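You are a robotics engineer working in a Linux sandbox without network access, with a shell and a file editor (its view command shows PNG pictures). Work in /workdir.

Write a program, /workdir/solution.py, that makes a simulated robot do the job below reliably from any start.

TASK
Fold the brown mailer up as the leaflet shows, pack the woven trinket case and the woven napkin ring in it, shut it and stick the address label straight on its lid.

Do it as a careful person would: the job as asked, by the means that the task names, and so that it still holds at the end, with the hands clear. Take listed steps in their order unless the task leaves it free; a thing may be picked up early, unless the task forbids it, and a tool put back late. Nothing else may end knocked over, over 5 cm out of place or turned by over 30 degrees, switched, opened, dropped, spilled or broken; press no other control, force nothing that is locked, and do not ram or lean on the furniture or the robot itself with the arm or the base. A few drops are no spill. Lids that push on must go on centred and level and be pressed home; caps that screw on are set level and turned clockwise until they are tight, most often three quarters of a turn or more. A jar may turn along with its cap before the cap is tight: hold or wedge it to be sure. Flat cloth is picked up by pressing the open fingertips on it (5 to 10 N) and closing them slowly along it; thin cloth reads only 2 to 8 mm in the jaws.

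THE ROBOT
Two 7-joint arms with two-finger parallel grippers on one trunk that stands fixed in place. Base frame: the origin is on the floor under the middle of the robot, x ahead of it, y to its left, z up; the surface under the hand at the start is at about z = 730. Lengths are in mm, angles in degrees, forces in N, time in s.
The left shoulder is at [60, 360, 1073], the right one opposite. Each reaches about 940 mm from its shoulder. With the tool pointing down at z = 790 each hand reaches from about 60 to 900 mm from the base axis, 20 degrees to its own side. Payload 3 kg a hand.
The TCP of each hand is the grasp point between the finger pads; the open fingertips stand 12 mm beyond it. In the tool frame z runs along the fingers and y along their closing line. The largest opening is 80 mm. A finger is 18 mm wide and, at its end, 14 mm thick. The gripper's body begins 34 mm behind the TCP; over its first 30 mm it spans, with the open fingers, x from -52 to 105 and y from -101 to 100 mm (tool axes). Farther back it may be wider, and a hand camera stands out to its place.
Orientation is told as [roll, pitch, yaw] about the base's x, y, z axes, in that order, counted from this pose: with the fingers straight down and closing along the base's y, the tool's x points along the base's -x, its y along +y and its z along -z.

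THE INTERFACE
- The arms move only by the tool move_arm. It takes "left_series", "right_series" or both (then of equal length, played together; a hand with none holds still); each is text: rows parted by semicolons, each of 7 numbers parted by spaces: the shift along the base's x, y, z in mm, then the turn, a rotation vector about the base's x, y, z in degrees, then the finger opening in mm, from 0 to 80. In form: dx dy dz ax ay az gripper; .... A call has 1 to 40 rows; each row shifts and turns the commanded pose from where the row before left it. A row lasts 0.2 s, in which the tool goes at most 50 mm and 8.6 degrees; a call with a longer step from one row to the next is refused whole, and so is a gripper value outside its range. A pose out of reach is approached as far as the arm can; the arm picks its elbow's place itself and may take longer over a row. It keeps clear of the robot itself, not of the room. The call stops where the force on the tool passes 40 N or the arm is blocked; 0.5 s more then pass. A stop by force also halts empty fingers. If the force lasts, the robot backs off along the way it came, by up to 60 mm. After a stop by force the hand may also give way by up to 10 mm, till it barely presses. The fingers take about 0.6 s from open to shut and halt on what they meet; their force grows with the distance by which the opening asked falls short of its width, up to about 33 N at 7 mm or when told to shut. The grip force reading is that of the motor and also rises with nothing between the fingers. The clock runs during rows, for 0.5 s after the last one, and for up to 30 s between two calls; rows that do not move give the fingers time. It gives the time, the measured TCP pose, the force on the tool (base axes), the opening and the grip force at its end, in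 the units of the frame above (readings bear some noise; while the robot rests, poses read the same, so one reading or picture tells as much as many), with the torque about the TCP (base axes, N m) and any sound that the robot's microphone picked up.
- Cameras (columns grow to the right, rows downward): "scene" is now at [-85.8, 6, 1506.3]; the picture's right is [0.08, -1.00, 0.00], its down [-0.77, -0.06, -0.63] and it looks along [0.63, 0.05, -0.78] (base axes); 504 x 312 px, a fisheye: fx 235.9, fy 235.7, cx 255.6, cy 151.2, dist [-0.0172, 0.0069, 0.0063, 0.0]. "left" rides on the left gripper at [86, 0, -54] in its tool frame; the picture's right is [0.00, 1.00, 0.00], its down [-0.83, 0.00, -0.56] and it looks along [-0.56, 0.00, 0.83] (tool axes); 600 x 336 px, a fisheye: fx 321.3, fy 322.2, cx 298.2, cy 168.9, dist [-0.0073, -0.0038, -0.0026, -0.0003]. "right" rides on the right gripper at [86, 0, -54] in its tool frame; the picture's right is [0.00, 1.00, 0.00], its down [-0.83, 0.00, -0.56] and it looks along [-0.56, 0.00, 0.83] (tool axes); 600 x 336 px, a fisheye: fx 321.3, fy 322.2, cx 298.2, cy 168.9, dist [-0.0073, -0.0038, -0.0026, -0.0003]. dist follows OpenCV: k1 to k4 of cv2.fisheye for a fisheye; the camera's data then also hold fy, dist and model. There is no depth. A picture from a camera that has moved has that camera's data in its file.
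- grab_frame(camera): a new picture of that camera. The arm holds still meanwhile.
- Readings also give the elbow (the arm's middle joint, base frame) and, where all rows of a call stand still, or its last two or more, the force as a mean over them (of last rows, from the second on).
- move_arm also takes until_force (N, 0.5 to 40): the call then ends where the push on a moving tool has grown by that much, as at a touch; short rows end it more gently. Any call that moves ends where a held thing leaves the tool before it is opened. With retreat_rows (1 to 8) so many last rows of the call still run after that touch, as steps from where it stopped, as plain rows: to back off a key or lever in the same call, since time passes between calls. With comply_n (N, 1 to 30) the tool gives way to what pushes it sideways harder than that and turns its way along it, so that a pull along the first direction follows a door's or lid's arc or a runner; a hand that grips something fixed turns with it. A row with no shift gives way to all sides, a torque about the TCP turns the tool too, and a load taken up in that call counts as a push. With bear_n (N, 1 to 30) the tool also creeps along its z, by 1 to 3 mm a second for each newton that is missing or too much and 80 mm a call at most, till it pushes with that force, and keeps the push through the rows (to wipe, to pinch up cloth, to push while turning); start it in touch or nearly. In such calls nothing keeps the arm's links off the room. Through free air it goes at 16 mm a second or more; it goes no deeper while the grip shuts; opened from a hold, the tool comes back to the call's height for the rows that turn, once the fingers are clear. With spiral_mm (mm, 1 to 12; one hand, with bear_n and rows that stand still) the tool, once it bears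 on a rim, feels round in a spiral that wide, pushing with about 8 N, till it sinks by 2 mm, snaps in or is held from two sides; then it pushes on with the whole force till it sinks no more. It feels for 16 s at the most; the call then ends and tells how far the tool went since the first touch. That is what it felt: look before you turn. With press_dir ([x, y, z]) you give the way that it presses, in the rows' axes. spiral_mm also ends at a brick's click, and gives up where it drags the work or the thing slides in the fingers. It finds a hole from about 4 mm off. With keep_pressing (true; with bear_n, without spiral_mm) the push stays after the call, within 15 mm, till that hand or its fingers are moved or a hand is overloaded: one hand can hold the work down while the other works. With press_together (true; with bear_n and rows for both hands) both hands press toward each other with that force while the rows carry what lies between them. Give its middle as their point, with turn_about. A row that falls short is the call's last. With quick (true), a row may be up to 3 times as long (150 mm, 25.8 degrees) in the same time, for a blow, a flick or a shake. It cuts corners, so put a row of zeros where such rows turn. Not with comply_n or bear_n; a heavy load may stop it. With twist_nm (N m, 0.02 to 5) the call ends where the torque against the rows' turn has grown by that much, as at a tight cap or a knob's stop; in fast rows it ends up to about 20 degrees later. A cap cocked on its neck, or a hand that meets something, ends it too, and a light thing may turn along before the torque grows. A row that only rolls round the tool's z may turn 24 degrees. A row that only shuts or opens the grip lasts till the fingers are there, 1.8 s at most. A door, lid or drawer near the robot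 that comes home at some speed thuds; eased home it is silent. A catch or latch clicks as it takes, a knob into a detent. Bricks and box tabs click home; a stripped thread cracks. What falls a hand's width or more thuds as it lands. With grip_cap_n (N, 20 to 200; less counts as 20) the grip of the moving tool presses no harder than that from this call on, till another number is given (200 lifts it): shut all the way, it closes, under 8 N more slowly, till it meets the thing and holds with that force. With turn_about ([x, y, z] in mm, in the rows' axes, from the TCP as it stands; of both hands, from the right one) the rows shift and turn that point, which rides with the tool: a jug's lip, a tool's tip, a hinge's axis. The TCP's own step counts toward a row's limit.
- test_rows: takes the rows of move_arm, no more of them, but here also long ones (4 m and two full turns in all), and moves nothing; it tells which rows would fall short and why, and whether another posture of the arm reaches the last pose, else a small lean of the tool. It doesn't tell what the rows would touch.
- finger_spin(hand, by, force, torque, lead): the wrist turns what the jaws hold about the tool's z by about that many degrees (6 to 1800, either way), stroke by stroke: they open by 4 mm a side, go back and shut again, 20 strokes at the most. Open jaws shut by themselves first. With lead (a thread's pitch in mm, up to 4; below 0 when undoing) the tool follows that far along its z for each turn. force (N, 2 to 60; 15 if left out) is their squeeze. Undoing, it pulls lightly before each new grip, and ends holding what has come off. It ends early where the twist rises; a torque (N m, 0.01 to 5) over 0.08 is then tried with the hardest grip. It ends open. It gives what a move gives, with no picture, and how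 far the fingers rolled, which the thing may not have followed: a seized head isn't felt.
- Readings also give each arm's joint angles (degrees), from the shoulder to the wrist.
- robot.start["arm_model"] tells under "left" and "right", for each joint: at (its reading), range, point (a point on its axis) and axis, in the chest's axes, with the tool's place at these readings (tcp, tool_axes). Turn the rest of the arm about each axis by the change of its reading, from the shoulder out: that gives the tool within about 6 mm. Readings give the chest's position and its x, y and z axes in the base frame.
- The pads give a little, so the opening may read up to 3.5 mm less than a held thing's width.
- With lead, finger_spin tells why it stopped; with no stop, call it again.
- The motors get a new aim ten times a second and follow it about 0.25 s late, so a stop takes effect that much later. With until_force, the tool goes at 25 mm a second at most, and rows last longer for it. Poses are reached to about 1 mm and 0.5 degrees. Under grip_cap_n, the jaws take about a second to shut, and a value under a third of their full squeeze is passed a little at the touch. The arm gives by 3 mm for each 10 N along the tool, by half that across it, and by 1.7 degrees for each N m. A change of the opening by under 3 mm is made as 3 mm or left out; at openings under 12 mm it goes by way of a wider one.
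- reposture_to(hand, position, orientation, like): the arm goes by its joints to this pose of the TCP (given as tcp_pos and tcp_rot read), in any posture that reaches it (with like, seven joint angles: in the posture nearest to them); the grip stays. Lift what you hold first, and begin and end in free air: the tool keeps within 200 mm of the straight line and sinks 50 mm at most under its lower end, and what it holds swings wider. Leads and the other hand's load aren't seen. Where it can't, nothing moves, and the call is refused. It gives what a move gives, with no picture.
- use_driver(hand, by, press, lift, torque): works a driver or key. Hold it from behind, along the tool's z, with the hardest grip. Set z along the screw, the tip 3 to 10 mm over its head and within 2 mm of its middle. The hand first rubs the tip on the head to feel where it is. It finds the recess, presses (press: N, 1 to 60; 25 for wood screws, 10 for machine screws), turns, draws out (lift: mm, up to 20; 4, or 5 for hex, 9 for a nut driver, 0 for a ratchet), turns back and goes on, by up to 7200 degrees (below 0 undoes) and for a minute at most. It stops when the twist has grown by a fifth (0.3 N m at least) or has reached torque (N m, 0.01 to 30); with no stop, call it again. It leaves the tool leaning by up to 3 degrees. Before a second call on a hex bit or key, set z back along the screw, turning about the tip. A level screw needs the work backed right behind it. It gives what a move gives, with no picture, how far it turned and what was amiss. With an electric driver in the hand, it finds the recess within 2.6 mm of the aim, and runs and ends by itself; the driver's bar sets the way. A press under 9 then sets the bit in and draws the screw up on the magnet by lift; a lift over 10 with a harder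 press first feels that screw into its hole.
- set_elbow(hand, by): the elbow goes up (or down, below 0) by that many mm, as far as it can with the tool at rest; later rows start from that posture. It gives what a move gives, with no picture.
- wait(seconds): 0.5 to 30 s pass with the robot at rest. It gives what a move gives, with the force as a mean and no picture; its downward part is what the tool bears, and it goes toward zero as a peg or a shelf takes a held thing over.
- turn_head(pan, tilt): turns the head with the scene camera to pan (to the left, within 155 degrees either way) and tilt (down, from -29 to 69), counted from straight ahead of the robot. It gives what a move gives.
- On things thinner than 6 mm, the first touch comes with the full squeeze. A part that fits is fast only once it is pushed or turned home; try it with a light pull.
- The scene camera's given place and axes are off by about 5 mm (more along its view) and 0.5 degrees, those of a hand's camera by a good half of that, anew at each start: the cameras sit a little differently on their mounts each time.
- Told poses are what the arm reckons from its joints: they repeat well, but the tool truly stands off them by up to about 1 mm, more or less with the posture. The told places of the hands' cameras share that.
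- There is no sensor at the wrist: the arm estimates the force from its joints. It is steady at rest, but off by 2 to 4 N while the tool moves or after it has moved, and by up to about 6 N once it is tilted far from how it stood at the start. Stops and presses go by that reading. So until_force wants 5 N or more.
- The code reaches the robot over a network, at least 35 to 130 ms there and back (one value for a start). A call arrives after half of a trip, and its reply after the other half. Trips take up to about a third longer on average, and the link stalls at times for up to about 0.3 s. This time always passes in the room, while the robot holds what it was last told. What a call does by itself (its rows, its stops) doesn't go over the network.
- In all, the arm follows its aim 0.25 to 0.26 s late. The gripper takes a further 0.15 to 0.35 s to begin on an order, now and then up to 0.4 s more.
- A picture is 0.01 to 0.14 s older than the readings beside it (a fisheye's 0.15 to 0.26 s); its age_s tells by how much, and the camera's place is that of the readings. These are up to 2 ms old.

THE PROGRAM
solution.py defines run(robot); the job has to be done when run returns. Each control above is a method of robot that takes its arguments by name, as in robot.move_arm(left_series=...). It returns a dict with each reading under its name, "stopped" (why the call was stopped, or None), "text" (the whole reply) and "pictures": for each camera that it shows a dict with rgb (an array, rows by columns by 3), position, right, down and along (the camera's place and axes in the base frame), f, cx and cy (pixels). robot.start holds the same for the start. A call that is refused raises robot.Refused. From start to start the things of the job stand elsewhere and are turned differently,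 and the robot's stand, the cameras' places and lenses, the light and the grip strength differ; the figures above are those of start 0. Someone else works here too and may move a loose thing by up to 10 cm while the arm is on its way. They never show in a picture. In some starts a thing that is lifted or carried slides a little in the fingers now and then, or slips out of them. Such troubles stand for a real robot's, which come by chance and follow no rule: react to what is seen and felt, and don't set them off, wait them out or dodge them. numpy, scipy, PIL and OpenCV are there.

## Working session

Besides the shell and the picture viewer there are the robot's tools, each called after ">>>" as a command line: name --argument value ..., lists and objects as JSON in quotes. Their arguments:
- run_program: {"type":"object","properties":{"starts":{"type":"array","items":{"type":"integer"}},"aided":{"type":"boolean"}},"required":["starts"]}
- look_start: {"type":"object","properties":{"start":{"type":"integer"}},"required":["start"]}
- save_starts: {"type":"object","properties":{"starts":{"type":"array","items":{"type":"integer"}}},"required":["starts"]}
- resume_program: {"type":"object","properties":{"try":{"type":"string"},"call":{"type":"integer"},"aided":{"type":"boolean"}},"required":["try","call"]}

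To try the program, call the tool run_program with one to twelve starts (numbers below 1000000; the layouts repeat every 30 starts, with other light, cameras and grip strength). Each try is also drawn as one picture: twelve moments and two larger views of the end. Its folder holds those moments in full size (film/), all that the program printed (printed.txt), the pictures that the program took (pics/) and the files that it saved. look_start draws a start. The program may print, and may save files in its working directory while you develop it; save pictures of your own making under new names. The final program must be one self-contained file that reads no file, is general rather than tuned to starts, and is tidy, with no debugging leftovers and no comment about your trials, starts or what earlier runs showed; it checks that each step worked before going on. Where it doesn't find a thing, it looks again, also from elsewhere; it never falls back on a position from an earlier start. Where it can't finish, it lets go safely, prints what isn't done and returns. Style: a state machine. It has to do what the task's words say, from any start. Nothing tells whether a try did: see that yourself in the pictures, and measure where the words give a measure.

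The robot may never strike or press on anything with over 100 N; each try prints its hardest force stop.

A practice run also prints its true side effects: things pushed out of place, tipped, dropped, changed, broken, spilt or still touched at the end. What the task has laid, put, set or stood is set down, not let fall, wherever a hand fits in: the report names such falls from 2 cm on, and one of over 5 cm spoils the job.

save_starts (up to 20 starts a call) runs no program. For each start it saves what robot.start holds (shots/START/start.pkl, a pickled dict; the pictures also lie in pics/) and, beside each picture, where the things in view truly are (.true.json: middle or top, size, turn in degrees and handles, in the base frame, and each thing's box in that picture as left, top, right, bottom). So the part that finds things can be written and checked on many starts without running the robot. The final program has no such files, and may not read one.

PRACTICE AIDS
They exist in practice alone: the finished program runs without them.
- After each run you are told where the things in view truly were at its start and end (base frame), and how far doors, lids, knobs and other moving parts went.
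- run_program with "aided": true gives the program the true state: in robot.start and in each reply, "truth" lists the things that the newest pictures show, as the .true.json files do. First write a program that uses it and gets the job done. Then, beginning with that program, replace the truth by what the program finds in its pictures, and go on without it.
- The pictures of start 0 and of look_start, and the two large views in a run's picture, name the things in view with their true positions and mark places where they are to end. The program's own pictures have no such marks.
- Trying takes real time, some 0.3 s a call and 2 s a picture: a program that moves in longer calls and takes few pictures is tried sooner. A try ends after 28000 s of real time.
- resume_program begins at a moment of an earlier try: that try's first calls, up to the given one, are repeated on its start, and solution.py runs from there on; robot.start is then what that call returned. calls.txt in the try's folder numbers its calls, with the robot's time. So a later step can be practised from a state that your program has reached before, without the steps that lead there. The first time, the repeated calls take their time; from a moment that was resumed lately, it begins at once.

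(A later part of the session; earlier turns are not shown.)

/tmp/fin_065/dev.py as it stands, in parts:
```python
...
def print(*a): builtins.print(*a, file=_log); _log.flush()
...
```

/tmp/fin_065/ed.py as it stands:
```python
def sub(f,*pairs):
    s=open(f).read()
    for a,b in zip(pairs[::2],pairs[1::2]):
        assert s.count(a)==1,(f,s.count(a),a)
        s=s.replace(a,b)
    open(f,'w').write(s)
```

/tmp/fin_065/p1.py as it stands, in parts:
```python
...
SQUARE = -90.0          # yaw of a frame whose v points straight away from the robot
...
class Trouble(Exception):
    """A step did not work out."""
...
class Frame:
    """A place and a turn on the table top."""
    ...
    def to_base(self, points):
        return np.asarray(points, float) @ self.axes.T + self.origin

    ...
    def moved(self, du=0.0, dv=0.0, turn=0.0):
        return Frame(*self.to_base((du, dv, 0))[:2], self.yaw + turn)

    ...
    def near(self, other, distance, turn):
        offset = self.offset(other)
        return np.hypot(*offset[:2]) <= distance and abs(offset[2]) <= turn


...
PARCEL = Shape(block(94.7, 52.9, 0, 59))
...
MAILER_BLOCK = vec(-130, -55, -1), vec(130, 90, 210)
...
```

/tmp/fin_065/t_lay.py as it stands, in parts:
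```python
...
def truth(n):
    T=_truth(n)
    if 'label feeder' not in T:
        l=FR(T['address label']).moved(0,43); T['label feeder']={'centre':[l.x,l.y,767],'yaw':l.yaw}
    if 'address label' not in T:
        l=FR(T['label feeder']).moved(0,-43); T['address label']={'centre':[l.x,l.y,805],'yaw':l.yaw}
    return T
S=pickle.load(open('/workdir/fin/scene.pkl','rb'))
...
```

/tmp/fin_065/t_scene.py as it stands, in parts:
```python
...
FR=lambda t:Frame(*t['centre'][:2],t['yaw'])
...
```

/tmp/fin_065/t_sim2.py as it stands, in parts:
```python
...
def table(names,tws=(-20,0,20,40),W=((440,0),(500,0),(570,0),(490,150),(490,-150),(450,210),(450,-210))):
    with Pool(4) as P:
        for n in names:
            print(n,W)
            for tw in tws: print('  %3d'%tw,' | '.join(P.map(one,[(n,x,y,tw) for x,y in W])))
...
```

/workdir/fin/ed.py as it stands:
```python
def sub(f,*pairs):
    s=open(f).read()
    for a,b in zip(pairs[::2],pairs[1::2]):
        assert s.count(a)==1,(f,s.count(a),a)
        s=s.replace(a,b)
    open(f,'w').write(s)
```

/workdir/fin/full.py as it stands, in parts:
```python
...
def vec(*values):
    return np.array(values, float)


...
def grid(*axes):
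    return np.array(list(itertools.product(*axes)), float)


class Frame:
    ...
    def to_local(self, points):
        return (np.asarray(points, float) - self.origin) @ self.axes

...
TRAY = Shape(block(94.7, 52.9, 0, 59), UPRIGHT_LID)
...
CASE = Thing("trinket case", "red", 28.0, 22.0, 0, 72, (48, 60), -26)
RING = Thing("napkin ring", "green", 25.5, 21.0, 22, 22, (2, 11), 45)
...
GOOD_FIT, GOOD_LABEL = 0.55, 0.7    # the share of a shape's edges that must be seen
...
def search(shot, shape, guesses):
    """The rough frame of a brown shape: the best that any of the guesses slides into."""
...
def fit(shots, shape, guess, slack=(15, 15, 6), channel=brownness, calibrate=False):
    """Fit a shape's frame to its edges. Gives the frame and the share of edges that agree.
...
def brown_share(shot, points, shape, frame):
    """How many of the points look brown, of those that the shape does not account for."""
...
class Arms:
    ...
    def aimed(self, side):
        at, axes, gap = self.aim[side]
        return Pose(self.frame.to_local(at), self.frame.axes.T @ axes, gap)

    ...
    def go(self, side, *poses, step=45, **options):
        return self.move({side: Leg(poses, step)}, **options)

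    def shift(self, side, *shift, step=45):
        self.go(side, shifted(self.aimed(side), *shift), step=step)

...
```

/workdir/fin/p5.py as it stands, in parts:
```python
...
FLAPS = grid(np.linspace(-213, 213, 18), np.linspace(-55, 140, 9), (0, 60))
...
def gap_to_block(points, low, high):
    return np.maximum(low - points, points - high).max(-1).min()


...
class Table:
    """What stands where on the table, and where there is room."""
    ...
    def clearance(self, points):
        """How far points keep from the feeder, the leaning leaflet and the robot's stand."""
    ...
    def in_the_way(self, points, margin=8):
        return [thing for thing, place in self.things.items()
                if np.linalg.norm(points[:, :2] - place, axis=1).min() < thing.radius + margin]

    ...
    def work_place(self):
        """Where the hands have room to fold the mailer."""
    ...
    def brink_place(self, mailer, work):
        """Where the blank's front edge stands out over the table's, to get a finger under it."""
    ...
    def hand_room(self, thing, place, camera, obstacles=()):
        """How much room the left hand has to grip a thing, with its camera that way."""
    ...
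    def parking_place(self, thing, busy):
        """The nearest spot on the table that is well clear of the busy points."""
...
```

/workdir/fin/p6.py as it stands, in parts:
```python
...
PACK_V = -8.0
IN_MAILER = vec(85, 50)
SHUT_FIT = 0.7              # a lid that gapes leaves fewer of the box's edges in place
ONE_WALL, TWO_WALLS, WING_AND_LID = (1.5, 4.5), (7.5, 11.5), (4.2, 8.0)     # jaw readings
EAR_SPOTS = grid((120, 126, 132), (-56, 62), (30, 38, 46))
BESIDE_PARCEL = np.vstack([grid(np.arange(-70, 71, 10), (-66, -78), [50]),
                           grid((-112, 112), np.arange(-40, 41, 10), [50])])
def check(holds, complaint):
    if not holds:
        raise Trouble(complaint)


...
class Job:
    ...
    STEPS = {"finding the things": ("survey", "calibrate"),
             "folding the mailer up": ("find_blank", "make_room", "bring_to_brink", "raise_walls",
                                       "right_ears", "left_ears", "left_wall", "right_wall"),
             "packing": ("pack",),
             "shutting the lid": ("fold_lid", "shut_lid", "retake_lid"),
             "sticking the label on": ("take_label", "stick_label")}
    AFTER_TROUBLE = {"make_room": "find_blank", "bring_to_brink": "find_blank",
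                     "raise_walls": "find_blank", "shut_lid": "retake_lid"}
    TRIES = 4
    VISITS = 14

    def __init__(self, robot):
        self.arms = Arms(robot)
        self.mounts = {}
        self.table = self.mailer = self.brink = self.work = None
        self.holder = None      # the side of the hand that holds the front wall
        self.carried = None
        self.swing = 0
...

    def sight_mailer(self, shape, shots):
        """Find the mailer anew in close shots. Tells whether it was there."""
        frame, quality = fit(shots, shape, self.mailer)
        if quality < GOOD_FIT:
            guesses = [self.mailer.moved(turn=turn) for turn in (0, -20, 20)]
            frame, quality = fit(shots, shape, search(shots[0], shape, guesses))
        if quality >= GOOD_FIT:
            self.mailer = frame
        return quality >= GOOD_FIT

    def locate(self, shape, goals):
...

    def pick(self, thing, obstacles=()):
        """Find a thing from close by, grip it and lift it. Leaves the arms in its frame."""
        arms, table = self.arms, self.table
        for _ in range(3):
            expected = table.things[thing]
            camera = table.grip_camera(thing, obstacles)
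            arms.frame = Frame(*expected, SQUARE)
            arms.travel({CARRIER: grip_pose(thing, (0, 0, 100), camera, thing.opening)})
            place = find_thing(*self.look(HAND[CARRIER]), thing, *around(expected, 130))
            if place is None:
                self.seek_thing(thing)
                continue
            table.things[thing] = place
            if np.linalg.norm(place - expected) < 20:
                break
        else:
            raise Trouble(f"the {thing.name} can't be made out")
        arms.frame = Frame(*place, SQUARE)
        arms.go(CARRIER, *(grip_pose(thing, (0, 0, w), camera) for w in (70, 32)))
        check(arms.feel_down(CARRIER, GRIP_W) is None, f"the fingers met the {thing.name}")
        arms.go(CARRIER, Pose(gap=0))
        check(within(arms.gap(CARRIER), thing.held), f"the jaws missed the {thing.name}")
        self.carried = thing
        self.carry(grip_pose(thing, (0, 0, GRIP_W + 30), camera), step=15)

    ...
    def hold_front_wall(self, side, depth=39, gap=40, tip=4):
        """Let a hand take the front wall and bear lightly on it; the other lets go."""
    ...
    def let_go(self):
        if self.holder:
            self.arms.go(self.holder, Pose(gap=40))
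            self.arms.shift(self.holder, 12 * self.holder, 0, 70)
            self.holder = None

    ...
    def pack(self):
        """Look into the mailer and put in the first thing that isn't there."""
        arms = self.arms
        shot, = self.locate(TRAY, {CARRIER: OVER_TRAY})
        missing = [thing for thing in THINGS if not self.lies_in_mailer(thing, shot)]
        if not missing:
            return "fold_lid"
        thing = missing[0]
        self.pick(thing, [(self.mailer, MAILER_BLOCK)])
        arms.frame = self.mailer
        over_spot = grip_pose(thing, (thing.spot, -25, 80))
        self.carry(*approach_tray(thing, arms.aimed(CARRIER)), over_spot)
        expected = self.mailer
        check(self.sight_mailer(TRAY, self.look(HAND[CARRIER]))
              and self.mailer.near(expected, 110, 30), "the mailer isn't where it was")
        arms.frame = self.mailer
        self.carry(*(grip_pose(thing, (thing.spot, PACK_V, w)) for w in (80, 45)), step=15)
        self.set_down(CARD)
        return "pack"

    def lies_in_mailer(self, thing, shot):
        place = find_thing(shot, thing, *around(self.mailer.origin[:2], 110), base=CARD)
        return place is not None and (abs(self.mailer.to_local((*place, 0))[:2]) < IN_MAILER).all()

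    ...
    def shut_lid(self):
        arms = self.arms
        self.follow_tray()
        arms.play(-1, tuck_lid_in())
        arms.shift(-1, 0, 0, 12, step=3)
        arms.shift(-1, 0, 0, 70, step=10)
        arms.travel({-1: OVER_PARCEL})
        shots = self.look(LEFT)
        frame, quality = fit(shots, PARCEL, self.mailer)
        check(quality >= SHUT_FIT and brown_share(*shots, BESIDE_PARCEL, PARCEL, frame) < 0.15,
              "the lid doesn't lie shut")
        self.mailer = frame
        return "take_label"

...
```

```bash
cd /workdir/fin; cat p5.py; sed -n 1,177p p1.py
```

```text
# ---------------------------------------------------------------- planning

MIDDLE = 35.0               # v of the point about which the blank sweeps the least room
NEAREST = 320.0             # the arms work on the front wall well from this x of the floor on
FAR = 415.0                 # beyond this x the arm may not reach to swing the floor over
HAND_BODY = np.vstack([grid((-25, 25), np.linspace(-101, 101, 9), (-34, -95)),
                       grid((-52, 62, 105), (-22, 22), (-50, -95))])


def hand_points(poses):
    """Points on the outside of a hand in each of the poses."""
    def points(gap):
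        return np.vstack([HAND_BODY, grid((-9, 9), (-gap / 2 - 16, gap / 2 + 16), [TIP])])

    return np.vstack([at + points(gap) @ axes.T for at, axes, gap in poses])


def swept(legs):
    """Points that either hand passes through in a motion."""
    poses = [each for leg in legs for each in leg.poses]
    points = hand_points(in_rows(poses[0], Leg(poses, 30, 15)))
    return np.vstack([points, points * (-1, 1, 1)])


OUTLINE = np.vstack([BLANK.points[::7], grid((-165, 165), (-85, 85), [0])])
FLAPS = grid(np.linspace(-213, 213, 18), np.linspace(-55, 140, 9), (0, 60))
FOLDING_ROOM = np.vstack([
    *map(swept, (fold_back_ear(), fold_front_ear(), straighten_back_wall(), roll_flap_over(),
                 [Leg([wedge_pose(250, 90), wedge_pose(230, 12)]), *raise_flap()],
                 fold_wing(), fold_tuck())),
    hand_points([presser_pose(90, 88), presser_pose(36, 58)])])
KEPT_BARE = np.vstack([grid(np.linspace(-215, 215, 19), np.linspace(-130, 225, 15), [0]),
                       FOLDING_ROOM[FOLDING_ROOM[:, 2] < 34]])


def gap_to_block(points, low, high):
    return np.maximum(low - points, points - high).max(-1).min()


def shortfall(have, want):
    return max(0.0, want - have)


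def glide(start, goal):
    """Frames that take the blank from start to goal, turning it about its middle."""
    first, last = (frame.moved(0, MIDDLE).origin[:2] for frame in (start, goal))
    turn = wrap(goal.yaw - start.yaw)
    count = math.ceil(max(np.linalg.norm(last - first), abs(turn) * 2.9, 1) / 12)
    return [Frame(*first + (last - first) * share, start.yaw + turn * share).moved(0, -MIDDLE)
            for share in np.linspace(0, 1, count + 1)[1:]]


def passed(frames, points=OUTLINE):
    return np.vstack([frame.to_base(points) for frame in frames])


class Table:
    """What stands where on the table, and where there is room."""

    def __init__(self, edge, left):
        self.edge, self.left = edge, left
        self.leaflet = None
        self.label = None
        self.things = {}

    def clearance(self, points):
        """How far points keep from the feeder, the leaning leaflet and the robot's stand."""
        x, y, z = points.T
        foot, middle = self.leaflet or (self.edge + 400, y)
        leaflet = 0.8 * (foot + np.minimum(0.73 * (z - TABLE), 170) - x)
        return min(gap_to_block(self.label.to_local(points), *FEEDER),
                   np.maximum(leaflet, abs(y - middle) - 230).min(),
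                   np.maximum(x - 175, z - TABLE - 20).min())

    def in_the_way(self, points, margin=8):
        return [thing for thing, place in self.things.items()
                if np.linalg.norm(points[:, :2] - place, axis=1).min() < thing.radius + margin]

    def busy(self, mailer, brink, work):
        """Points that the blank or the hands will pass over."""
        return np.vstack([passed([mailer, *self.way(mailer, brink.moved(0, 40))]),
                          passed(self.way(mailer, brink)),
                          passed([brink, *glide(brink, work)], FLAPS), work.to_base(KEPT_BARE)])

    def at_brink(self, mailer, brink):
        overhang = self.edge - mailer.to_base((-LIFT_U, FRONT_EDGE, 0))[0]
        return 9 <= overhang <= 45 and mailer.x >= NEAREST - 10 and mailer.near(brink, 20, 6)

    def work_place(self):
        """Where the hands have room to fold the mailer."""
        def cost(frame):
            return (20 * shortfall(self.clearance(frame.to_base(FOLDING_ROOM)), 20)
                    + 0.6 * abs(frame.x - 500) + 0.3 * abs(frame.y)
                    + 30 * len(self.in_the_way(frame.to_base(KEPT_BARE))))

        places = grid(np.arange(max(self.edge + 110, 420), 620, 15), np.arange(-30, 226, 15))
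        return min((Frame(x, y, SQUARE) for x, y in places), key=cost)

    def brink_place(self, mailer, work):
        """Where the blank's front edge stands out over the table's, to get a finger under it."""
        def cost(frame):
            points = np.vstack([frame.to_base(OUTLINE), passed([frame, *glide(frame, work)], FLAPS)])
            return (20 * shortfall(self.clearance(points), 20)
                    + 0.2 * abs(frame.y - mailer.y) + 0.2 * abs(frame.y - work.y)
                    + (0.2 if self.edge < FAR else 2) * shortfall(frame.y, 60)
                    + shortfall(math.hypot(frame.x - 114, frame.y - 292), 360)
                    + 30 * len(self.in_the_way(points)))

        x = self.edge - FRONT_EDGE
        x -= np.clip(x - NEAREST, 13, 24)
        return min((Frame(x, y, SQUARE) for y in range(-60, 61, 15)), key=cost)

    def way(self, start, goal):
        """The blank's way to a goal: straight, or by a spot where it has room to turn."""
        def by(x, y):
            before, after = (Frame(x, y, end.yaw).moved(0, -MIDDLE) for end in (start, goal))
            return glide(start, before) + glide(before, after) + glide(after, goal)

        def cost(frames):
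            return len(frames) + 3 * shortfall(self.clearance(passed(frames)), wanted)

        wanted = min(15, self.clearance(start.to_base(OUTLINE)))
        spots = grid(np.arange(130, 270, 30) + self.edge, np.arange(-100, 151, 25))
        return min([glide(start, goal), *(by(*spot) for spot in spots)], key=cost)

    def stroke(self, mailer, brink):
        """The blank's next frames toward the brink, and a corner and a stance for each hand.

        Two fingers in the back corners pull it true; turning takes two opposite corners.
        """
        close = mailer.near(brink, 60, 10)
        frames = (glide if close else self.way)(mailer, brink.moved(0, -3))
        nooks = NOOK * [(-1, 1, 1), (1, 1, 1)]
        pushes = [before.to_local(after.to_base(nooks))[:, 1] - NOOK[1]
                  for before, after in zip([mailer] + frames, frames)]
        if np.maximum(pushes, 0).sum(0).max() < 3 and abs(mailer.offset(brink)[2]) < 30:
            cost, holds = self.nook_holds([mailer] + frames, (-1, 1), (1, 1))
            if cost < 300 or close:
                return frames, holds
        frames = self.way(mailer, brink.moved(0, 40))
        turn = abs(mailer.offset(brink)[2])
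        most = 1 + turn / max(1, math.ceil(turn / 48))
        frames = [frame for frame in frames if abs(mailer.offset(frame)[2]) <= most]
        plans = []
        for parts, corner in itertools.product((1, 2, 3), grid((-1, 1), (-1, 1))):
            part = frames[:math.ceil(len(frames) / parts)]
            cost, holds = self.nook_holds([mailer] + part, corner, -corner)
            plans.append((cost + 45 * parts, part, holds))
        return min(plans, key=lambda plan: plan[0])[1:]

    def nook_holds(self, frames, left, right):
        """What it costs to have the hands in two corners, and how they best stand there."""
        frames = frames[:-1:3] + frames[-1:]
        apart = min((frame.to_base(NOOK * (*left, 0)) - frame.to_base(NOOK * (*right, 0)))[1]
                    for frame in frames)
        total, holds = 4 * shortfall(apart, 60), {}
        for side, corner in zip((-1, 1), (left, right)):
            outward = 90 - 90 * side
            stances = grid(outward + side * np.arange(-150, 106, 15), (0, 15, 24))
            costs = [self.stance_cost(frames, corner, stance, left[1] != right[1])
                     + abs(stance[0] - outward) / 3 for stance in stances]
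            total, holds[side] = total + min(costs), (corner, stances[np.argmin(costs)])
        return total, holds

    def stance_cost(self, frames, corner, stance, turning):
        """A hand needs room; in turning, fingers that lie across the corner slip off its ear."""
        poses = [nook_pose(frame, corner, stance, 12, 1) for frame in frames]
        room = self.clearance(ROOM.to_base(hand_points(poses)))
        closing = [ROOM.axes @ poses[0].axes[:, 1] @ frame.axes for frame in frames]
        across = max(-u * v * corner[0] * corner[1] for u, v, _ in closing) if turning else 0
        inward = max((-(ROOM.axes @ upright(stance[0])[:, 0] @ frame.axes)[:2] * corner).max()
                     for frame in frames)
        return (10 * shortfall(room, 22) + 800 * shortfall(0.25, across)
                + stance[1] * (2 + 20 * shortfall(0.35, inward)))

    def hand_room(self, thing, place, camera, obstacles=()):
        """How much room the left hand has to grip a thing, with its camera that way."""
        tips = grip_pose(thing, (0, 0, 10), camera, thing.opening)
        points = Frame(*place, SQUARE).to_base(hand_points([tips]))
        low = points[points[:, 2] < TABLE + 30, :2]
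        return min([self.clearance(points)]
                   + [np.linalg.norm(low - at, axis=1).min() - other.radius
                      for other, at in self.things.items() if other != thing]
                   + [gap_to_block(frame.to_local(points), *block) for frame, block in obstacles])

    def grip_camera(self, thing, obstacles):
        def cost(camera):
            room = self.hand_room(thing, self.things[thing], camera, obstacles)
            return 10 * shortfall(room, 15) + abs(camera + 90) / 3

        return min(range(-210, -59, 15), key=cost)

    def parking_place(self, thing, busy):
        """The nearest spot on the table that is well clear of the busy points."""
        def cost(place):
            apart = np.linalg.norm(busy[:, :2] - place, axis=1).min() - thing.radius
            return (20 * shortfall(apart, 25) + 0.2 * np.linalg.norm(place - self.things[thing])
                    + 20 * shortfall(self.hand_room(thing, place, -90), 25))

        return min(grid(np.arange(max(self.edge + 60, 360), 740, 20),
                        np.arange(200, self.left - 69, 20)), key=cost)
"""Fold the mailer, pack the trinket case and the napkin ring, shut it and label it.

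Places are mostly told in the mailer's own frame: the origin lies on the table under the
middle of its floor, u runs to its right, v toward its lid and w upward. Units are mm,
degrees and N. A side is +1 for the mailer's right and -1 for its left.
"""
import contextlib
import itertools
import math
import re
from collections import Counter, namedtuple

import cv2
import numpy as np
from scipy import ndimage, optimize
from scipy.spatial.transform import Rotation

LEFT, RIGHT = "left", "right"
HAND = {-1: LEFT, 1: RIGHT}
TABLE = 730.0
SQUARE = -90.0          # yaw of a frame whose v points straight away from the robot
U, V, W = np.eye(3)


class Trouble(Exception):
    """A step did not work out."""


# ---------------------------------------------------------------- geometry

def vec(*values):
    return np.array(values, float)


def sin(degrees):
    return math.sin(math.radians(degrees))


def cos(degrees):
    return math.cos(math.radians(degrees))


def wrap(degrees):
    return (degrees + 180) % 360 - 180


def rot(axis, degrees):
    axis = np.asarray(axis, float)
    return Rotation.from_rotvec(axis / np.linalg.norm(axis) * degrees, degrees=True).as_matrix()


def grid(*axes):
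    return np.array(list(itertools.product(*axes)), float)


class Frame:
    """A place and a turn on the table top."""

    def __init__(self, x, y, yaw):
        self.x, self.y, self.yaw = float(x), float(y), wrap(float(yaw))
        self.origin = vec(x, y, TABLE)
        self.axes = np.array([[cos(yaw), -sin(yaw), 0], [sin(yaw), cos(yaw), 0], [0, 0, 1]])

    def to_base(self, points):
        return np.asarray(points, float) @ self.axes.T + self.origin

    def to_local(self, points):
        return (np.asarray(points, float) - self.origin) @ self.axes

    def moved(self, du=0.0, dv=0.0, turn=0.0):
        return Frame(*self.to_base((du, dv, 0))[:2], self.yaw + turn)

    def offset(self, other):
        """The other frame's shift (u, v) and turn as seen from this one."""
        return vec(*self.to_local(other.origin)[:2], wrap(other.yaw - self.yaw))

    def near(self, other, distance, turn):
        offset = self.offset(other)
        return np.hypot(*offset[:2]) <= distance and abs(offset[2]) <= turn


ROOM = Frame(0, 0, SQUARE)


# ---------------------------------------------------------------- shapes

def rectangle(u0, u1, v0, v1):
    return [(u0, v0), (u1, v0), (u1, v1), (u0, v1)]


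def along_outline(corners, spacing):
    """Points along a closed outline, and the outline's direction at each."""
    corners = np.asarray(corners, float)
    points, directions = [], []
    for a, b in zip(corners, np.roll(corners, -1, 0)):
        length = np.linalg.norm(b - a)
        count = max(1, round(length / spacing))
        points += [a + (b - a) * (i + 0.5) / count for i in range(count)]
        directions += [(b - a) / length] * count
    return np.array(points), np.array(directions)


class Shape:
    """Flat faces that make up a thing; only the edges of the firm ones are measured."""

    def __init__(self, firm, loose=()):
        self.faces = []
        for face in [*firm, *loose]:
            face = np.asarray(face, float)
            steps = np.linspace(0, 1, 4, endpoint=False)[None, :, None]
            rim = face[:, None] + (np.roll(face, -1, 0) - face)[:, None] * steps
            self.faces.append(rim.reshape(-1, 3))
        outlines = [along_outline(face, 5) for face in firm]
        self.points, self.directions = (np.vstack(part) for part in zip(*outlines))


def card(outline, place=lambda points: points):
    """The two faces of a panel of card, from its outline in the flat blank."""
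    return [place(np.array([(u, v, w) for u, v in outline], float)) for w in (0, CARD)]


def hinged(point, axis, degrees):
    return lambda points: (points - point) @ rot(axis, degrees).T + point


def block(u, v, w0, w1):
    bottom, top = ([(*corner, w) for corner in rectangle(-u, u, -v, v)] for w in (w0, w1))
    return [bottom, top] + [[bottom[i - 1], bottom[i], top[i], top[i - 1]] for i in range(4)]


def both_sides(outline):
    return [[(side * u, v) for u, v in outline] for side in (1, -1)]


CARD = 2.8
WALL = 57.0
FRONT_HINGE, BACK_HINGE = vec(0, -51.5, 1.4), vec(0, 51.5, 1.4)
FRONT_EDGE = -108.5
SIDE_HINGE = 93.3
LID_V, LID_W, LID_DEPTH = 53.5, 58.4, 99.7
NOOK = vec(137.5, 53, 0)    # the inner corner between an ear and a side flap
EAR = [(90, 54), (137.5, 54), (137.5, 92), (112, 106.5), (90, 107)]
FLAP = [(93.3, -53), (150.3, -53), (150.3, -49), (212.7, -46), (212.7, 46), (150.3, 49),
        (150.3, 53), (93.3, 53)]
WING = [(82, 110), (100, 120), (110, 128), (120, 140), (129, 154), (129, 184), (82, 201)]
TUCK = [(-77, 208.2), (77, 208.2), (77, 238), (71, 252), (57, 258), (-57, 258), (-71, 252),
        (-77, 238)]
FLOOR = [rectangle(-93.3, 93.3, -51.5, 51.5)]
LID = [rectangle(-82, 82, 108.5, 208.2), TUCK, *both_sides(WING)]
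BACK = [rectangle(-90, 90, 51.5, 108.5), *both_sides(EAR)]
FRONT = [[(u, -v) for u, v in outline] for outline in BACK]


def cards(outlines, place=lambda points: points):
    return [face for outline in outlines for face in card(outline, place)]


BLANK = Shape(cards(FLOOR + both_sides(FLAP) + FRONT + BACK + LID))
UPRIGHT_LID = cards(LID, hinged(BACK_HINGE, U, 90))
RAISED = {side: Shape(cards([flap]), block(90, 53, 0, 59) + UPRIGHT_LID)
          for side, flap in zip((1, -1), both_sides(FLAP))}
TRAY = Shape(block(94.7, 52.9, 0, 59), UPRIGHT_LID)
PARCEL = Shape(block(94.7, 52.9, 0, 59))

LABEL_W = 75.0              # the label's height on its feeder
LABEL, STUCK_LABEL = (Shape([[(u, v, w) for u, v in rectangle(-30, 30, -40, 40)]])
                      for w in (LABEL_W, 59))
MAILER_BLOCK = vec(-130, -55, -1), vec(130, 90, 210)
FEEDER = vec(-60, -40, -1), vec(60, 102, 77)    # its corners in the label's frame

# The case is taken across, the ring by its wall: grip is the TCP's distance from the middle,
# opening and held tell the jaws' width before and in the grip, spot is u in the mailer.
Thing = namedtuple("Thing", "name colour radius height grip opening held spot")
CASE = Thing("trinket case", "red", 28.0, 22.0, 0, 72, (48, 60), -26)
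RING = Thing("napkin ring", "green", 25.5, 21.0, 22, 22, (2, 11), 45)
THINGS = (CASE, RING)
```

```bash
cd /workdir/fin; cat t_plan.py; grep -n "GOOD_FIT\|GOOD_LABEL" p2.py | head -5; sed -n '/^def search/,/^def /p' p2.py; sed -n '/^def brown_share/,/^def /p' p2.py; ./T 075_start2 "== pack" "END" 200 | head -40
```

```text
src=open('/workdir/fin/t_lay.py').read().split("if __name__=='__main__':")[0]
exec(src)
t0=time.time()
for k in(3,4,5): exec(open(f'/workdir/fin/p{k}.py').read())
print('import %.1f'%(time.time()-t0),len(FOLDING_ROOM),len(OUTLINE))
ims=[]
import sys
for n in map(int,sys.argv[1:]) if sys.argv[1:] else range(30):
    t0=time.time(); T=truth(n); e,le,lf=S[n]; t=Table(e,le); t.leaflet=lf; t.label=FR(T['address label'])
    t.things={CASE:vec(*T['woven trinket case']['centre'][:2]),RING:vec(*T['woven napkin ring']['centre'][:2])}
    m=FR(T['brown mailer']); w=t.work_place(); b=t.brink_place(m,w)
    busy=np.vstack([passed([m]+t.way(m,b.moved(0,40))),passed(t.way(m,b)),passed([b]+glide(b,w),FLAPS),w.to_base(KEPT_BARE)])
    parks=[];hr=[]
    for th in t.in_the_way(busy):
        hr.append(round(t.hand_room(th,t.things[th],-90)))
        t.things[th]=t.parking_place(th,busy); parks.append(t.things[th])
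    out=[]; cur=m; t1=time.time()
    for k in range(10):
        if cur.near(b,6,3): break
        fr,H=t.stroke(cur,b); c={s:H[s][0] for s in H}
        cam={s:H[s][1] for s in c}; ac=max(max(-u*v*c[s][0]*c[s][1] for u,v,_ in [ROOM.axes@upright(cam[s][0])[:,1]@f.axes for f in [cur]+fr]) for s in c); hp={s:ROOM.to_base(hand_points([nook_pose(f,c[s],cam[s],12,1) for f in [cur]+fr])) for s in c}
        out.append('%s%d c%d h%d/%d %s/%s a%.2f'%('B' if c[1][1]==c[-1][1] else 'D',len(fr),t.clearance(passed(fr)),t.clearance(hp[-1]),t.clearance(hp[1]),cam[-1].astype(int),cam[1].astype(int),ac*(c[1][1]!=c[-1][1]))); cur=fr[-1]
    print('%2d work %d %d c%d brink %d %d'%(n,w.x,w.y,t.clearance(w.to_base(FOLDING_ROOM)),b.x,b.y),*out,'%.1f %.1f'%(t1-t0,time.time()-t1))
    ims.append(draw(T,e,le,lf,str(n),w,parks))
len(ims)==30 and sheet(ims)
4:GOOD_FIT, GOOD_LABEL = 0.55, 0.7    # the share of a shape's edges that must be seen
245:    return frame if quality >= GOOD_LABEL else None
def search(shot, shape, guesses):
    """The rough frame of a brown shape: the best that any of the guesses slides into."""
    brown = colour_mask(shot.rgb, "brown")
    distance = np.minimum(ndimage.distance_transform_edt(~brown), shot.focal[0] / 8)
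    points = np.vstack(shape.faces)
    points = points[::max(1, len(points) // 150)]

    def cost(frames):
        pixels = shot.project([frame.to_base(points) for frame in frames])
        seen = shot.in_view(pixels)
        return ((sample(distance, pixels) * seen).sum(1) + 2 * (~seen).sum(1)) / len(points)

    def slide(frame, steps):
        for step in steps:
            for _ in range(8):
                moves = grid(*[(0, -step, step)] * 2, (0, -step / 3, step / 3))
                frames = [frame.moved(*move) for move in moves]
                best = int(np.argmin(cost(frames)))
                frame = frames[best]
                if best == 0:
                    break
        return frame

    frames = [slide(guess, (30, 12)) for guess in guesses]
    frames = [slide(frames[i], (6, 3)) for i in np.argsort(cost(frames))[:3]]
    return frames[int(np.argmin(cost(frames)))]


def read_edges(shot, shape, frame, reach, channel):
def brown_share(shot, points, shape, frame):
    """How many of the points look brown, of those that the shape does not account for."""
    pixels = shot.project(frame.to_base(points))
    cover = ndimage.binary_dilation(shot.silhouette(shape, frame), iterations=3)
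    pixels = pixels[sample(cover.astype(np.uint8), pixels, outside=1) == 0]
    if len(pixels) == 0:
        return 0.0
    return float((sample(colour_mask(shot.rgb, "brown").astype(np.uint8), pixels) > 0.5).mean())


def find_leaflet(shot, edge, mailer):
## 075_start2
== pack call 318 t549 cpu9 [ -13    4   26  160   35   13 -111] [ -19  -10    9  138    2   52 -101]
319 t553 locate l[1,-19,228] g79.7 F[0,0,1] |  
320 t556 untwist l[0,-20,228] g79.7 F[1,0,0] |  
   fit 322 TRAY ['left'] q1.00 [491.4 209.1 -89.6] moved [ 1.2 -3.5  0.5] err [ 0.9 -1.6  0.4]
   thing 322 trinket case None err None
   thing 322 napkin ring None err None
323 t562 pick l[0,0,100] g71.7 F[0,0,1] |  
   thing 325 trinket case [618.  317.5] err [-2.  -2.5]
326 t564 pick l[0,0,36] g71.7 F[1,0,0] |  !! the left forearm leant on something, up to 18 N stopped in row 2 (left hand): the arm was blocked (forearm on something outside); the commanded pose is now
pack: stopped in row 2 (left hand): the arm was blocked (forearm on something outside); the commanded pose is now the measured one
327 t565 withdraw l[0,0,36] g79.7 F[1,0,0] |  !! the left forearm leant on something, up to 10 N 
328 t568 withdraw l[0,-1,228] g79.7 F[1,0,0] |  !! the left forearm leant on something, up to 8 N 
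329 t568 withdraw r[757,-98,278] g79.7 F[-1,-2,2] |  
330 t570 withdraw r[757,-98,278] g79.7 F[-1,-2,2] |  
== pack call 330 t570 cpu9 [   0    9    4  123   -1   48 -115] [ -19  -10    9  138    2   52 -101]
331 t574 locate l[1,-20,228] g79.7 F[0,0,0] |  
   fit 333 TRAY ['left'] q1.00 [491.  207.4 -89.6] moved [ 1.7 -0.4  0. ] err [ 0.6 -1.   0.4]
   thing 333 trinket case None err None
   thing 333 napkin ring None err None
334 t580 pick l[0,1,101] g71.7 F[0,0,0] |  
   thing 336 trinket case [617.8 317.5] err [-2.2 -2.5]
337 t582 pick l[1,0,36] g71.7 F[0,0,0] |  !! the left forearm leant on something, up to 21 N stopped in row 2 (left hand): the arm was blocked (forearm on something outside); the commanded pose is now
pack: stopped in row 2 (left hand): the arm was blocked (forearm on something outside); the commanded pose is now the measured one
338 t583 withdraw l[1,0,36] g79.7 F[1,0,1] |  !! the left forearm leant on something, up to 5 N 
339 t586 withdraw l[0,-1,227] g79.7 F[0,0,0] |  
340 t586 withdraw r[757,-98,278] g79.7 F[-2,0,1] |  
341 t587 withdraw r[757,-98,278] g79.7 F[-2,0,1] |  
== pack call 341 t587 cpu9 [   0    9    4  122   -1   49 -115] [ -19  -10    9  138    2   52 -101]
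342 t592 locate l[0,-20,227] g79.7 F[0,0,0] |  
   fit 344 TRAY ['left'] q1.00 [491.3 207.1 -89.2] moved [0.3 0.3 0.4] err [ 0.8 -1.7 -0.2]
   thing 344 trinket case None err None
   thing 344 napkin ring None err None
345 t597 pick l[0,0,100] g71.7 F[0,0,1] |  
   thing 347 trinket case [618.  317.4] err [-2.  -2.6]
348 t600 pick l[1,1,36] g71.7 F[0,-1,0] |  !! the left forearm leant on something, up to 21 N stopped in row 2 (left hand): the arm was blocked (forearm on something outside); the commanded pose is no
pack: stopped in row 2 (left hand): the arm was blocked (forearm on something outside); the commanded pose is now the measured one
349 t601 withdraw l[1,0,36] g79.7 F[0,0,0] |  !! the left forearm leant on something, up to 4 N 
350 t604 withdraw l[0,0,227] g79.7 F[0,0,0] |  
351 t604 withdraw r[757,-98,278] g79.7 F[-2,0,0] |  
```

```bash
cd /workdir/fin; cat > /tmp/e1.py <<'EOF'
from ed import sub
sub('p5.py', """FLAPS = grid(np.linspace(-213, 213, 18), np.linspace(-55, 140, 9), (0, 60))
""", """FLAPS = np.vstack([grid(np.linspace(-213, 213, 18), np.linspace(-55, 55, 5), (0, 60)),
                   grid(np.linspace(-140, 140, 12), (80, 110, 140), (0, 60))])
""",
"""KEPT_BARE = np.vstack([grid(np.linspace(-215, 215, 19), np.linspace(-130, 225, 15), [0]),
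""", """KEPT_BARE = np.vstack([FLAPS, grid(np.linspace(-130, 130, 12), np.linspace(-130, 225, 15), [0]),
""")
EOF
PYTHONPATH=. python3 /tmp/e1.py
cat > t_park.py <<'EOF'
src=open('/workdir/fin/t_lay.py').read().split("if __name__=='__main__':")[0]
exec(src)
for k in(3,4,5): exec(open(f'/workdir/fin/p{k}.py').read())
import sys
ims=[]
for n in map(int,sys.argv[1:]) if sys.argv[1:] else range(30):
    T=truth(n); e,le,lf=S[n]; t=Table(e,le); t.leaflet=lf; t.label=FR(T['address label'])
    t.things={CASE:vec(*T['woven trinket case']['centre'][:2]),RING:vec(*T['woven napkin ring']['centre'][:2])}
    m=FR(T['brown mailer']); w=t.work_place(); b=t.brink_place(m,w)
    busy=t.busy(m,b,w); out=[]; parks=[]
    for th in t.in_the_way(busy):
        old=t.things[th]; p=t.things[th]=t.parking_place(th,busy); parks.append(p)
        out.append('%s %s->%s uv%s apart%d room%d'%(th.name[:4],old.astype(int),p.astype(int),w.to_local((*p,0))[:2].astype(int),np.linalg.norm(busy[:,:2]-p,axis=1).min()-th.radius,t.hand_room(th,p,-90)))
    print('%2d e%d l%d work %d %d brink %d %d'%(n,e,le,w.x,w.y,b.x,b.y),*out,[w.to_local((*p,0))[:2].astype(int).tolist() for p in t.things.values()])
EOF
time python3 t_park.py
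```

```text
 0 e337 l588 work 462 0 brink 421 0 trin [421 275]->[537 360] uv[-360   75] apart40 room66 napk [534 216]->[597 220] uv[-220  135] apart28 room76 [[-360, 75], [-220, 135]]
 1 e337 l576 work 492 90 brink 421 60 trin [454 262]->[397 360] uv[-270  -94] apart28 room117 [[-270, -94], [-225, 119]]
 2 e227 l636 work 495 210 brink 320 0 trin [605 314]->[640 420] uv[-210  145] apart27 room33 napk [492 381]->[380 440] uv[-230 -114] apart31 room100 [[-210, 145], [-230, -114]]
 3 e233 l524 work 510 135 brink 320 0 trin [431 275]->[380 360] uv[-225 -130] apart25 room100 napk [586 223]->[680 320] uv[-185  170] apart28 room69 [[-225, -130], [-185, 170]]
 4 e243 l488 work 495 30 brink 327 -60 napk [515 232]->[640 240] uv[-210  145] apart29 room153 [[-197, -173], [-210, 145]]
 5 e327 l632 work 482 150 brink 411 60 napk [515 342]->[407 440] uv[-290  -74] apart26 room127 [[-227, 127], [-290, -74]]
 6 e331 l588 work 471 105 brink 415 60 napk [449 258]->[391 400] uv[-295  -79] apart27 room111 [[-203, 138], [-295, -79]]
 7 e389 l628 work 499 105 brink 473 60 trin [650 278]->[729 300] uv[-195  230] apart37 room36 [[-195, 230], [-264, 161]]
 8 e285 l632 work 495 135 brink 369 30 trin [615 271]->[680 320] uv[-185  185] apart28 room40 napk [492 325]->[400 400] uv[-265  -94] apart28 room120 [[-185, 185], [-265, -94]]
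 9 e323 l584 work 433 120 brink 407 60 napk [486 348]->[583 400] uv[-280  150] apart37 room35 [[-212, 153], [-280, 150]]
10 e227 l572 work 495 150 brink 320 0 trin [566 305]->[640 360] uv[-210  145] apart27 room87 napk [426 247]->[380 380] uv[-230 -114] apart26 room100 [[-210, 145], [-230, -114]]
11 e333 l576 work 473 120 brink 417 60 trin [639 194]->[713 320] uv[-199  240] apart43 room34 [[-199, 240], [-166, 174]]
12 e321 l572 work 431 30 brink 405 60 trin [654 245]->[681 260] uv[-229  250] apart27 room83 napk [568 240]->[621 300] uv[-270  190] apart28 room33 [[-229, 250], [-270, 190]]
13 e337 l684 work 462 150 brink 421 60 trin [578 342]->[617 400] uv[-250  155] apart31 room135 napk [394 310]->[537 500] uv[-350   75] apart32 room90 [[-250, 155], [-350, 75]]
14 e293 l584 work 495 165 brink 377 45 trin [676 191]->[680 360] uv[-195  185] apart37 room80 napk [563 184]->[640 420] uv[-255  145] apart32 room35 [[-195, 185], [-255, 145]]
15 e279 l632 work 495 165 brink 363 30 trin [516 403]->[640 400] uv[-235  145] apart30 room88 napk [384 353]->[360 380] uv[-215 -135] apart33 room80 [[-235, 145], [-215, -135]]
16 e333 l576 work 443 30 brink 417 30 trin [489 316]->[513 380] uv[-350   70] apart31 room146 [[-350, 70], [-260, 247]]
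17 e275 l632 work 465 150 brink 359 30 trin [578 261]->[640 340] uv[-190  175] apart32 room51 napk [471 399]->[380 440] uv[-290  -84] apart34 room100 [[-190, 175], [-290, -84]]
18 e293 l624 work 480 195 brink 377 45 trin [529 282]->[640 400] uv[-205  160] apart37 room121 [[-205, 160], [-27, 268]]
19 e289 l544 work 510 90 brink 373 45 trin [623 129]->[680 280] uv[-190  170] apart30 room65 napk [674  37]->[680 340] uv[-250  170] apart56 room27 [[-190, 170], [-250, 170]]
20 e321 l580 work 491 75 brink 405 60 trin [440 251]->[381 340] uv[-265 -109] apart32 room101 [[-265, -109], [-227, 204]]
21 e325 l480 work 495 105 brink 409 60 trin [464 148]->[385 360] uv[-255 -109] apart34 room105 napk [624 256]->[645 300] uv[-195  150] apart27 room211 [[-255, -109], [-195, 150]]
22 e279 l696 work 435 225 brink 363 45 napk [618 302]->[720 300] uv[-74 285] apart34 room30 [[-185, 144], [-74, 285]]
23 e287 l628 work 495 210 brink 371 60 trin [546 373]->[640 480] uv[-270  145] apart29 room37 napk [648 365]->[700 400] uv[-190  205] apart34 room31 [[-270, 145], [-190, 205]]
24 e467 l532 work 577 45 brink 551 60 trin [659 304]->[727 320] uv[-275  150] apart34 room33 napk [707 210]->[707 380] uv[-335  130] apart34 room28 [[-275, 150], [-335, 130]]
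25 e225 l572 work 495 180 brink 320 0 napk [530 282]->[640 400] uv[-220  145] apart35 room47 [[-210, -132], [-220, 145]]
26 e323 l476 work 448 -15 brink 407 -15 napk [410 136]->[583 200] uv[-215  135] apart25 room93 [[-160, 255], [-215, 135]]
27 e339 l584 work 494 135 brink 423 60 napk [396 272]->[399 400] uv[-265  -94] apart28 room119 [[-196, 150], [-265, -94]]
28 e225 l524 work 495 120 brink 320 0 trin [560 168]->[660 320] uv[-200  165] apart37 room83 napk [417 141]->[360 340] uv[-220 -135] apart25 room80 [[-200, 165], [-220, -135]]
29 e231 l632 work 495 210 brink 320 0 trin [553 268]->[660 400] uv[-190  165] apart27 room81 napk [464 394]->[380 440] uv[-230 -114] apart31 room100 [[-190, 165], [-230, -114]]
real	0m33.993s
user	0m28.356s
sys	0m5.609s
```

```bash
cd /workdir; cat > /tmp/q1.py <<'EOF'
import glob,re
for f in sorted(glob.glob('runs/0[4-9]*/log.txt')):
    inpack=False; m=None; out=[]
    for l in open(f):
        if l.startswith('=='): inpack=l.split()[1]=='pack'
        if not inpack: continue
        a=re.search(r'fit \d+ TRAY .*?q\S+ \[\s*(\S+)\s+(\S+)\s+(\S+)\]',l)
        if a: m=[float(x) for x in a.groups()]
        a=re.search(r'thing \d+ (\w+) \w+ \[\s*(\S+)\s+(\S+?)\s*\]',l)
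        if a and m:
            x,y=float(a.group(2)),float(a.group(3)); u,v=m[1]-y,x-m[0]
            if abs(u)>90 or abs(v)>55: out.append('%s(%d,%d)'%(a.group(1)[0],u,v))
        if 'leant' in l: out.append('LEANT')
    if out: print(f.split('/')[1],*out)
EOF
python3 /tmp/q1.py | cut -c1-200
```

```text
063_start4 t(-199,-189) n(-271,129)
064_start10 t(-268,145) n(-268,-91)
065_start4 t(-196,-186) n(-268,133)
070_start13 t(-381,147) n(-419,-29)
070_start22 t(-276,140) n(-135,281)
070_start24 t(-293,131) n(-355,111)
075_start0 t(-360,76) n(-279,157)
075_start10 t(-269,148) n(-267,-90)
075_start17 t(-270,156) n(-289,-83)
075_start2 t(-108,126) LEANT LEANT LEANT t(-110,126) LEANT LEANT t(-110,126) LEANT LEANT t(-110,126) LEANT LEANT LEANT
075_start23 t(-269,140) n(-267,224)
075_start29 t(-267,144) n(-266,-91)
```

```bash
cd /workdir/fin; cat > /tmp/e1.py <<'EOF'
from ed import sub
sub('p5.py', "np.linspace(-130, 225, 15), [0]),", "np.linspace(-130, 310, 19), [0]),",
"""    def hand_room(self, thing, place, camera, obstacles=()):
""", """    def tray_place(self, tray, thing):
        \"\"\"Where the tray must stand so that its lid is not in the wrist's way to a thing.\"\"\"
        u, v, _ = tray.to_local((*self.things[thing], 0))
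        shifts = np.arange(0, u + 230, 10) if -175 < u < 40 and v > -60 else []
        places = [tray.moved(shift) for shift in shifts]
        free = [place for place in places if self.clearance(place.to_base(TRAY.points)) > 45]
        return free[-1] if free else tray

    def hand_room(self, thing, place, camera, tray=None):
""",
"""                   + [gap_to_block(frame.to_local(points), *block) for frame, block in obstacles])

    def grip_camera(self, thing, obstacles):
        def cost(camera):
            room = self.hand_room(thing, self.things[thing], camera, obstacles)
""", """                   + ([gap_to_block(tray.to_local(points), *TRAY_BLOCK)] if tray else []))

    def grip_camera(self, thing, tray):
        def cost(camera):
            room = self.hand_room(thing, self.things[thing], camera, tray)
""")
sub('p1.py', "MAILER_BLOCK =", "TRAY_BLOCK =")
sub('p6.py', "SHUT_FIT = 0.7 ", "SHUT_FIT = 0.62",
"def pick(self, thing, obstacles=()):", "def pick(self, thing, tray=None):",
"table.grip_camera(thing, obstacles)", "table.grip_camera(thing, tray)",
"""            raise Trouble(f"the {thing.name} can't be made out")
        arms.frame = Frame(*place, SQUARE)
""", """            raise Trouble(f"the {thing.name} can't be made out")
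        check(not tray or tray.near(table.tray_place(tray, thing), *TRAY_PLAY),
              f"the {thing.name} lies behind the lid")
        arms.frame = Frame(*place, SQUARE)
""",
"""        if not missing:
            return "fold_lid"
        thing = missing[0]
        self.pick(thing, [(self.mailer, MAILER_BLOCK)])
""", """        place = self.table.tray_place(self.mailer, missing[0]) if missing else self.work
        if not self.mailer.near(place, *TRAY_PLAY):
            self.slide_tray(place)
            return "pack"
        if not missing:
            return "fold_lid"
        thing = missing[0]
        self.pick(thing, self.mailer)
""",
"""    def lies_in_mailer(self, thing, shot):
""", """    def slide_tray(self, place):
        arms = self.arms
        self.hold_front_wall(-1, depth=46, gap=20, tip=0)
        try:
            arms.shift(-1, 0, 0, 3)
            held = arms.aimed(-1)
            arms.frame = self.mailer = place
            arms.go(-1, held, step=12)
        finally:
            self.let_go()

    def lies_in_mailer(self, thing, shot):
""",
"""IN_MAILER = vec(85, 50)
""", """IN_MAILER = vec(85, 50)
TRAY_PLAY = 35, 12          # so far off its place, in mm and degrees, the tray is left be
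""",
"""    def sight_mailer(self, shape, shots):
        \"\"\"Find the mailer anew in close shots. Tells whether it was there.\"\"\"
        frame, quality = fit(shots, shape, self.mailer)
        if quality < GOOD_FIT:
""", """    def sight_mailer(self, shape, shots, least=GOOD_FIT):
        \"\"\"Find the mailer anew in close shots. Tells whether it was there.\"\"\"
        frame, quality = fit(shots, shape, self.mailer)
        if quality < least:
""",
"""        if quality >= GOOD_FIT:
            self.mailer = frame
        return quality >= GOOD_FIT
""", """        if quality >= least:
            self.mailer = frame
        return quality >= least
""",
"""        frame, quality = fit(shots, PARCEL, self.mailer)
        check(quality >= SHUT_FIT and brown_share(*shots, BESIDE_PARCEL, PARCEL, frame) < 0.15,
              "the lid doesn't lie shut")
        self.mailer = frame
""", """        check(self.sight_mailer(PARCEL, shots, SHUT_FIT)
              and brown_share(*shots, BESIDE_PARCEL, PARCEL, self.mailer) < 0.15,
              "the lid doesn't lie shut")
""",
"    TRIES = 4\n", "    TRIES = 5\n")
EOF
PYTHONPATH=. python3 /tmp/e1.py; grep -n "SHUT_FIT =" p6.py; python3 t_park.py | grep -v "apart[2-9][0-9] room[2-9]" | cut -c1-200; python3 t_park.py 7 11 12 18 22 23 26
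```

```text
10:SHUT_FIT = 0.62             # a lid that gapes leaves fewer of the box's edges in place
 1 e337 l576 work 492 90 brink 421 60 trin [454 262]->[397 360] uv[-270  -94] apart28 room117 [[-270, -94], [-225, 119]]
 4 e243 l488 work 495 30 brink 327 -60 napk [515 232]->[640 240] uv[-210  145] apart29 room153 [[-197, -173], [-210, 145]]
 5 e327 l632 work 482 150 brink 411 60 napk [515 342]->[407 440] uv[-290  -74] apart26 room127 [[-227, 127], [-290, -74]]
 6 e331 l588 work 471 105 brink 415 60 napk [449 258]->[391 400] uv[-295  -79] apart27 room111 [[-203, 138], [-295, -79]]
16 e333 l576 work 443 30 brink 417 30 trin [489 316]->[513 380] uv[-350   70] apart31 room146 [[-350, 70], [-260, 247]]
20 e321 l580 work 491 75 brink 405 60 trin [440 251]->[381 340] uv[-265 -109] apart32 room101 [[-265, -109], [-227, 204]]
27 e339 l584 work 494 135 brink 423 60 napk [396 272]->[399 400] uv[-265  -94] apart28 room119 [[-196, 150], [-265, -94]]
 7 e389 l628 work 499 105 brink 473 60 trin [650 278]->[729 300] uv[-195  230] apart37 room36 [[-195, 230], [-264, 161]]
11 e333 l576 work 473 120 brink 417 60 trin [639 194]->[713 320] uv[-199  240] apart42 room34 [[-199, 240], [-166, 174]]
12 e321 l572 work 431 30 brink 405 60 trin [654 245]->[681 260] uv[-229  250] apart27 room83 napk [568 240]->[621 300] uv[-270  190] apart28 room33 [[-229, 250], [-270, 190]]
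18 e293 l624 work 495 180 brink 377 45 trin [529 282]->[640 400] uv[-220  145] apart33 room121 napk [748 223]->[720 360] uv[-180  225] apart25 room43 [[-220, 145], [-180, 225]]
22 e279 l696 work 435 225 brink 363 45 napk [618 302]->[660 420] uv[-195  225] apart40 room44 [[-185, 144], [-195, 225]]
23 e287 l628 work 495 210 brink 371 60 trin [546 373]->[640 480] uv[-270  145] apart29 room37 napk [648 365]->[700 400] uv[-190  205] apart34 room31 [[-270, 145], [-190, 205]]
26 e323 l476 work 448 -30 brink 407 -30 napk [410 136]->[583 200] uv[-230  135] apart25 room93 [[-175, 255], [-230, 135]]
```

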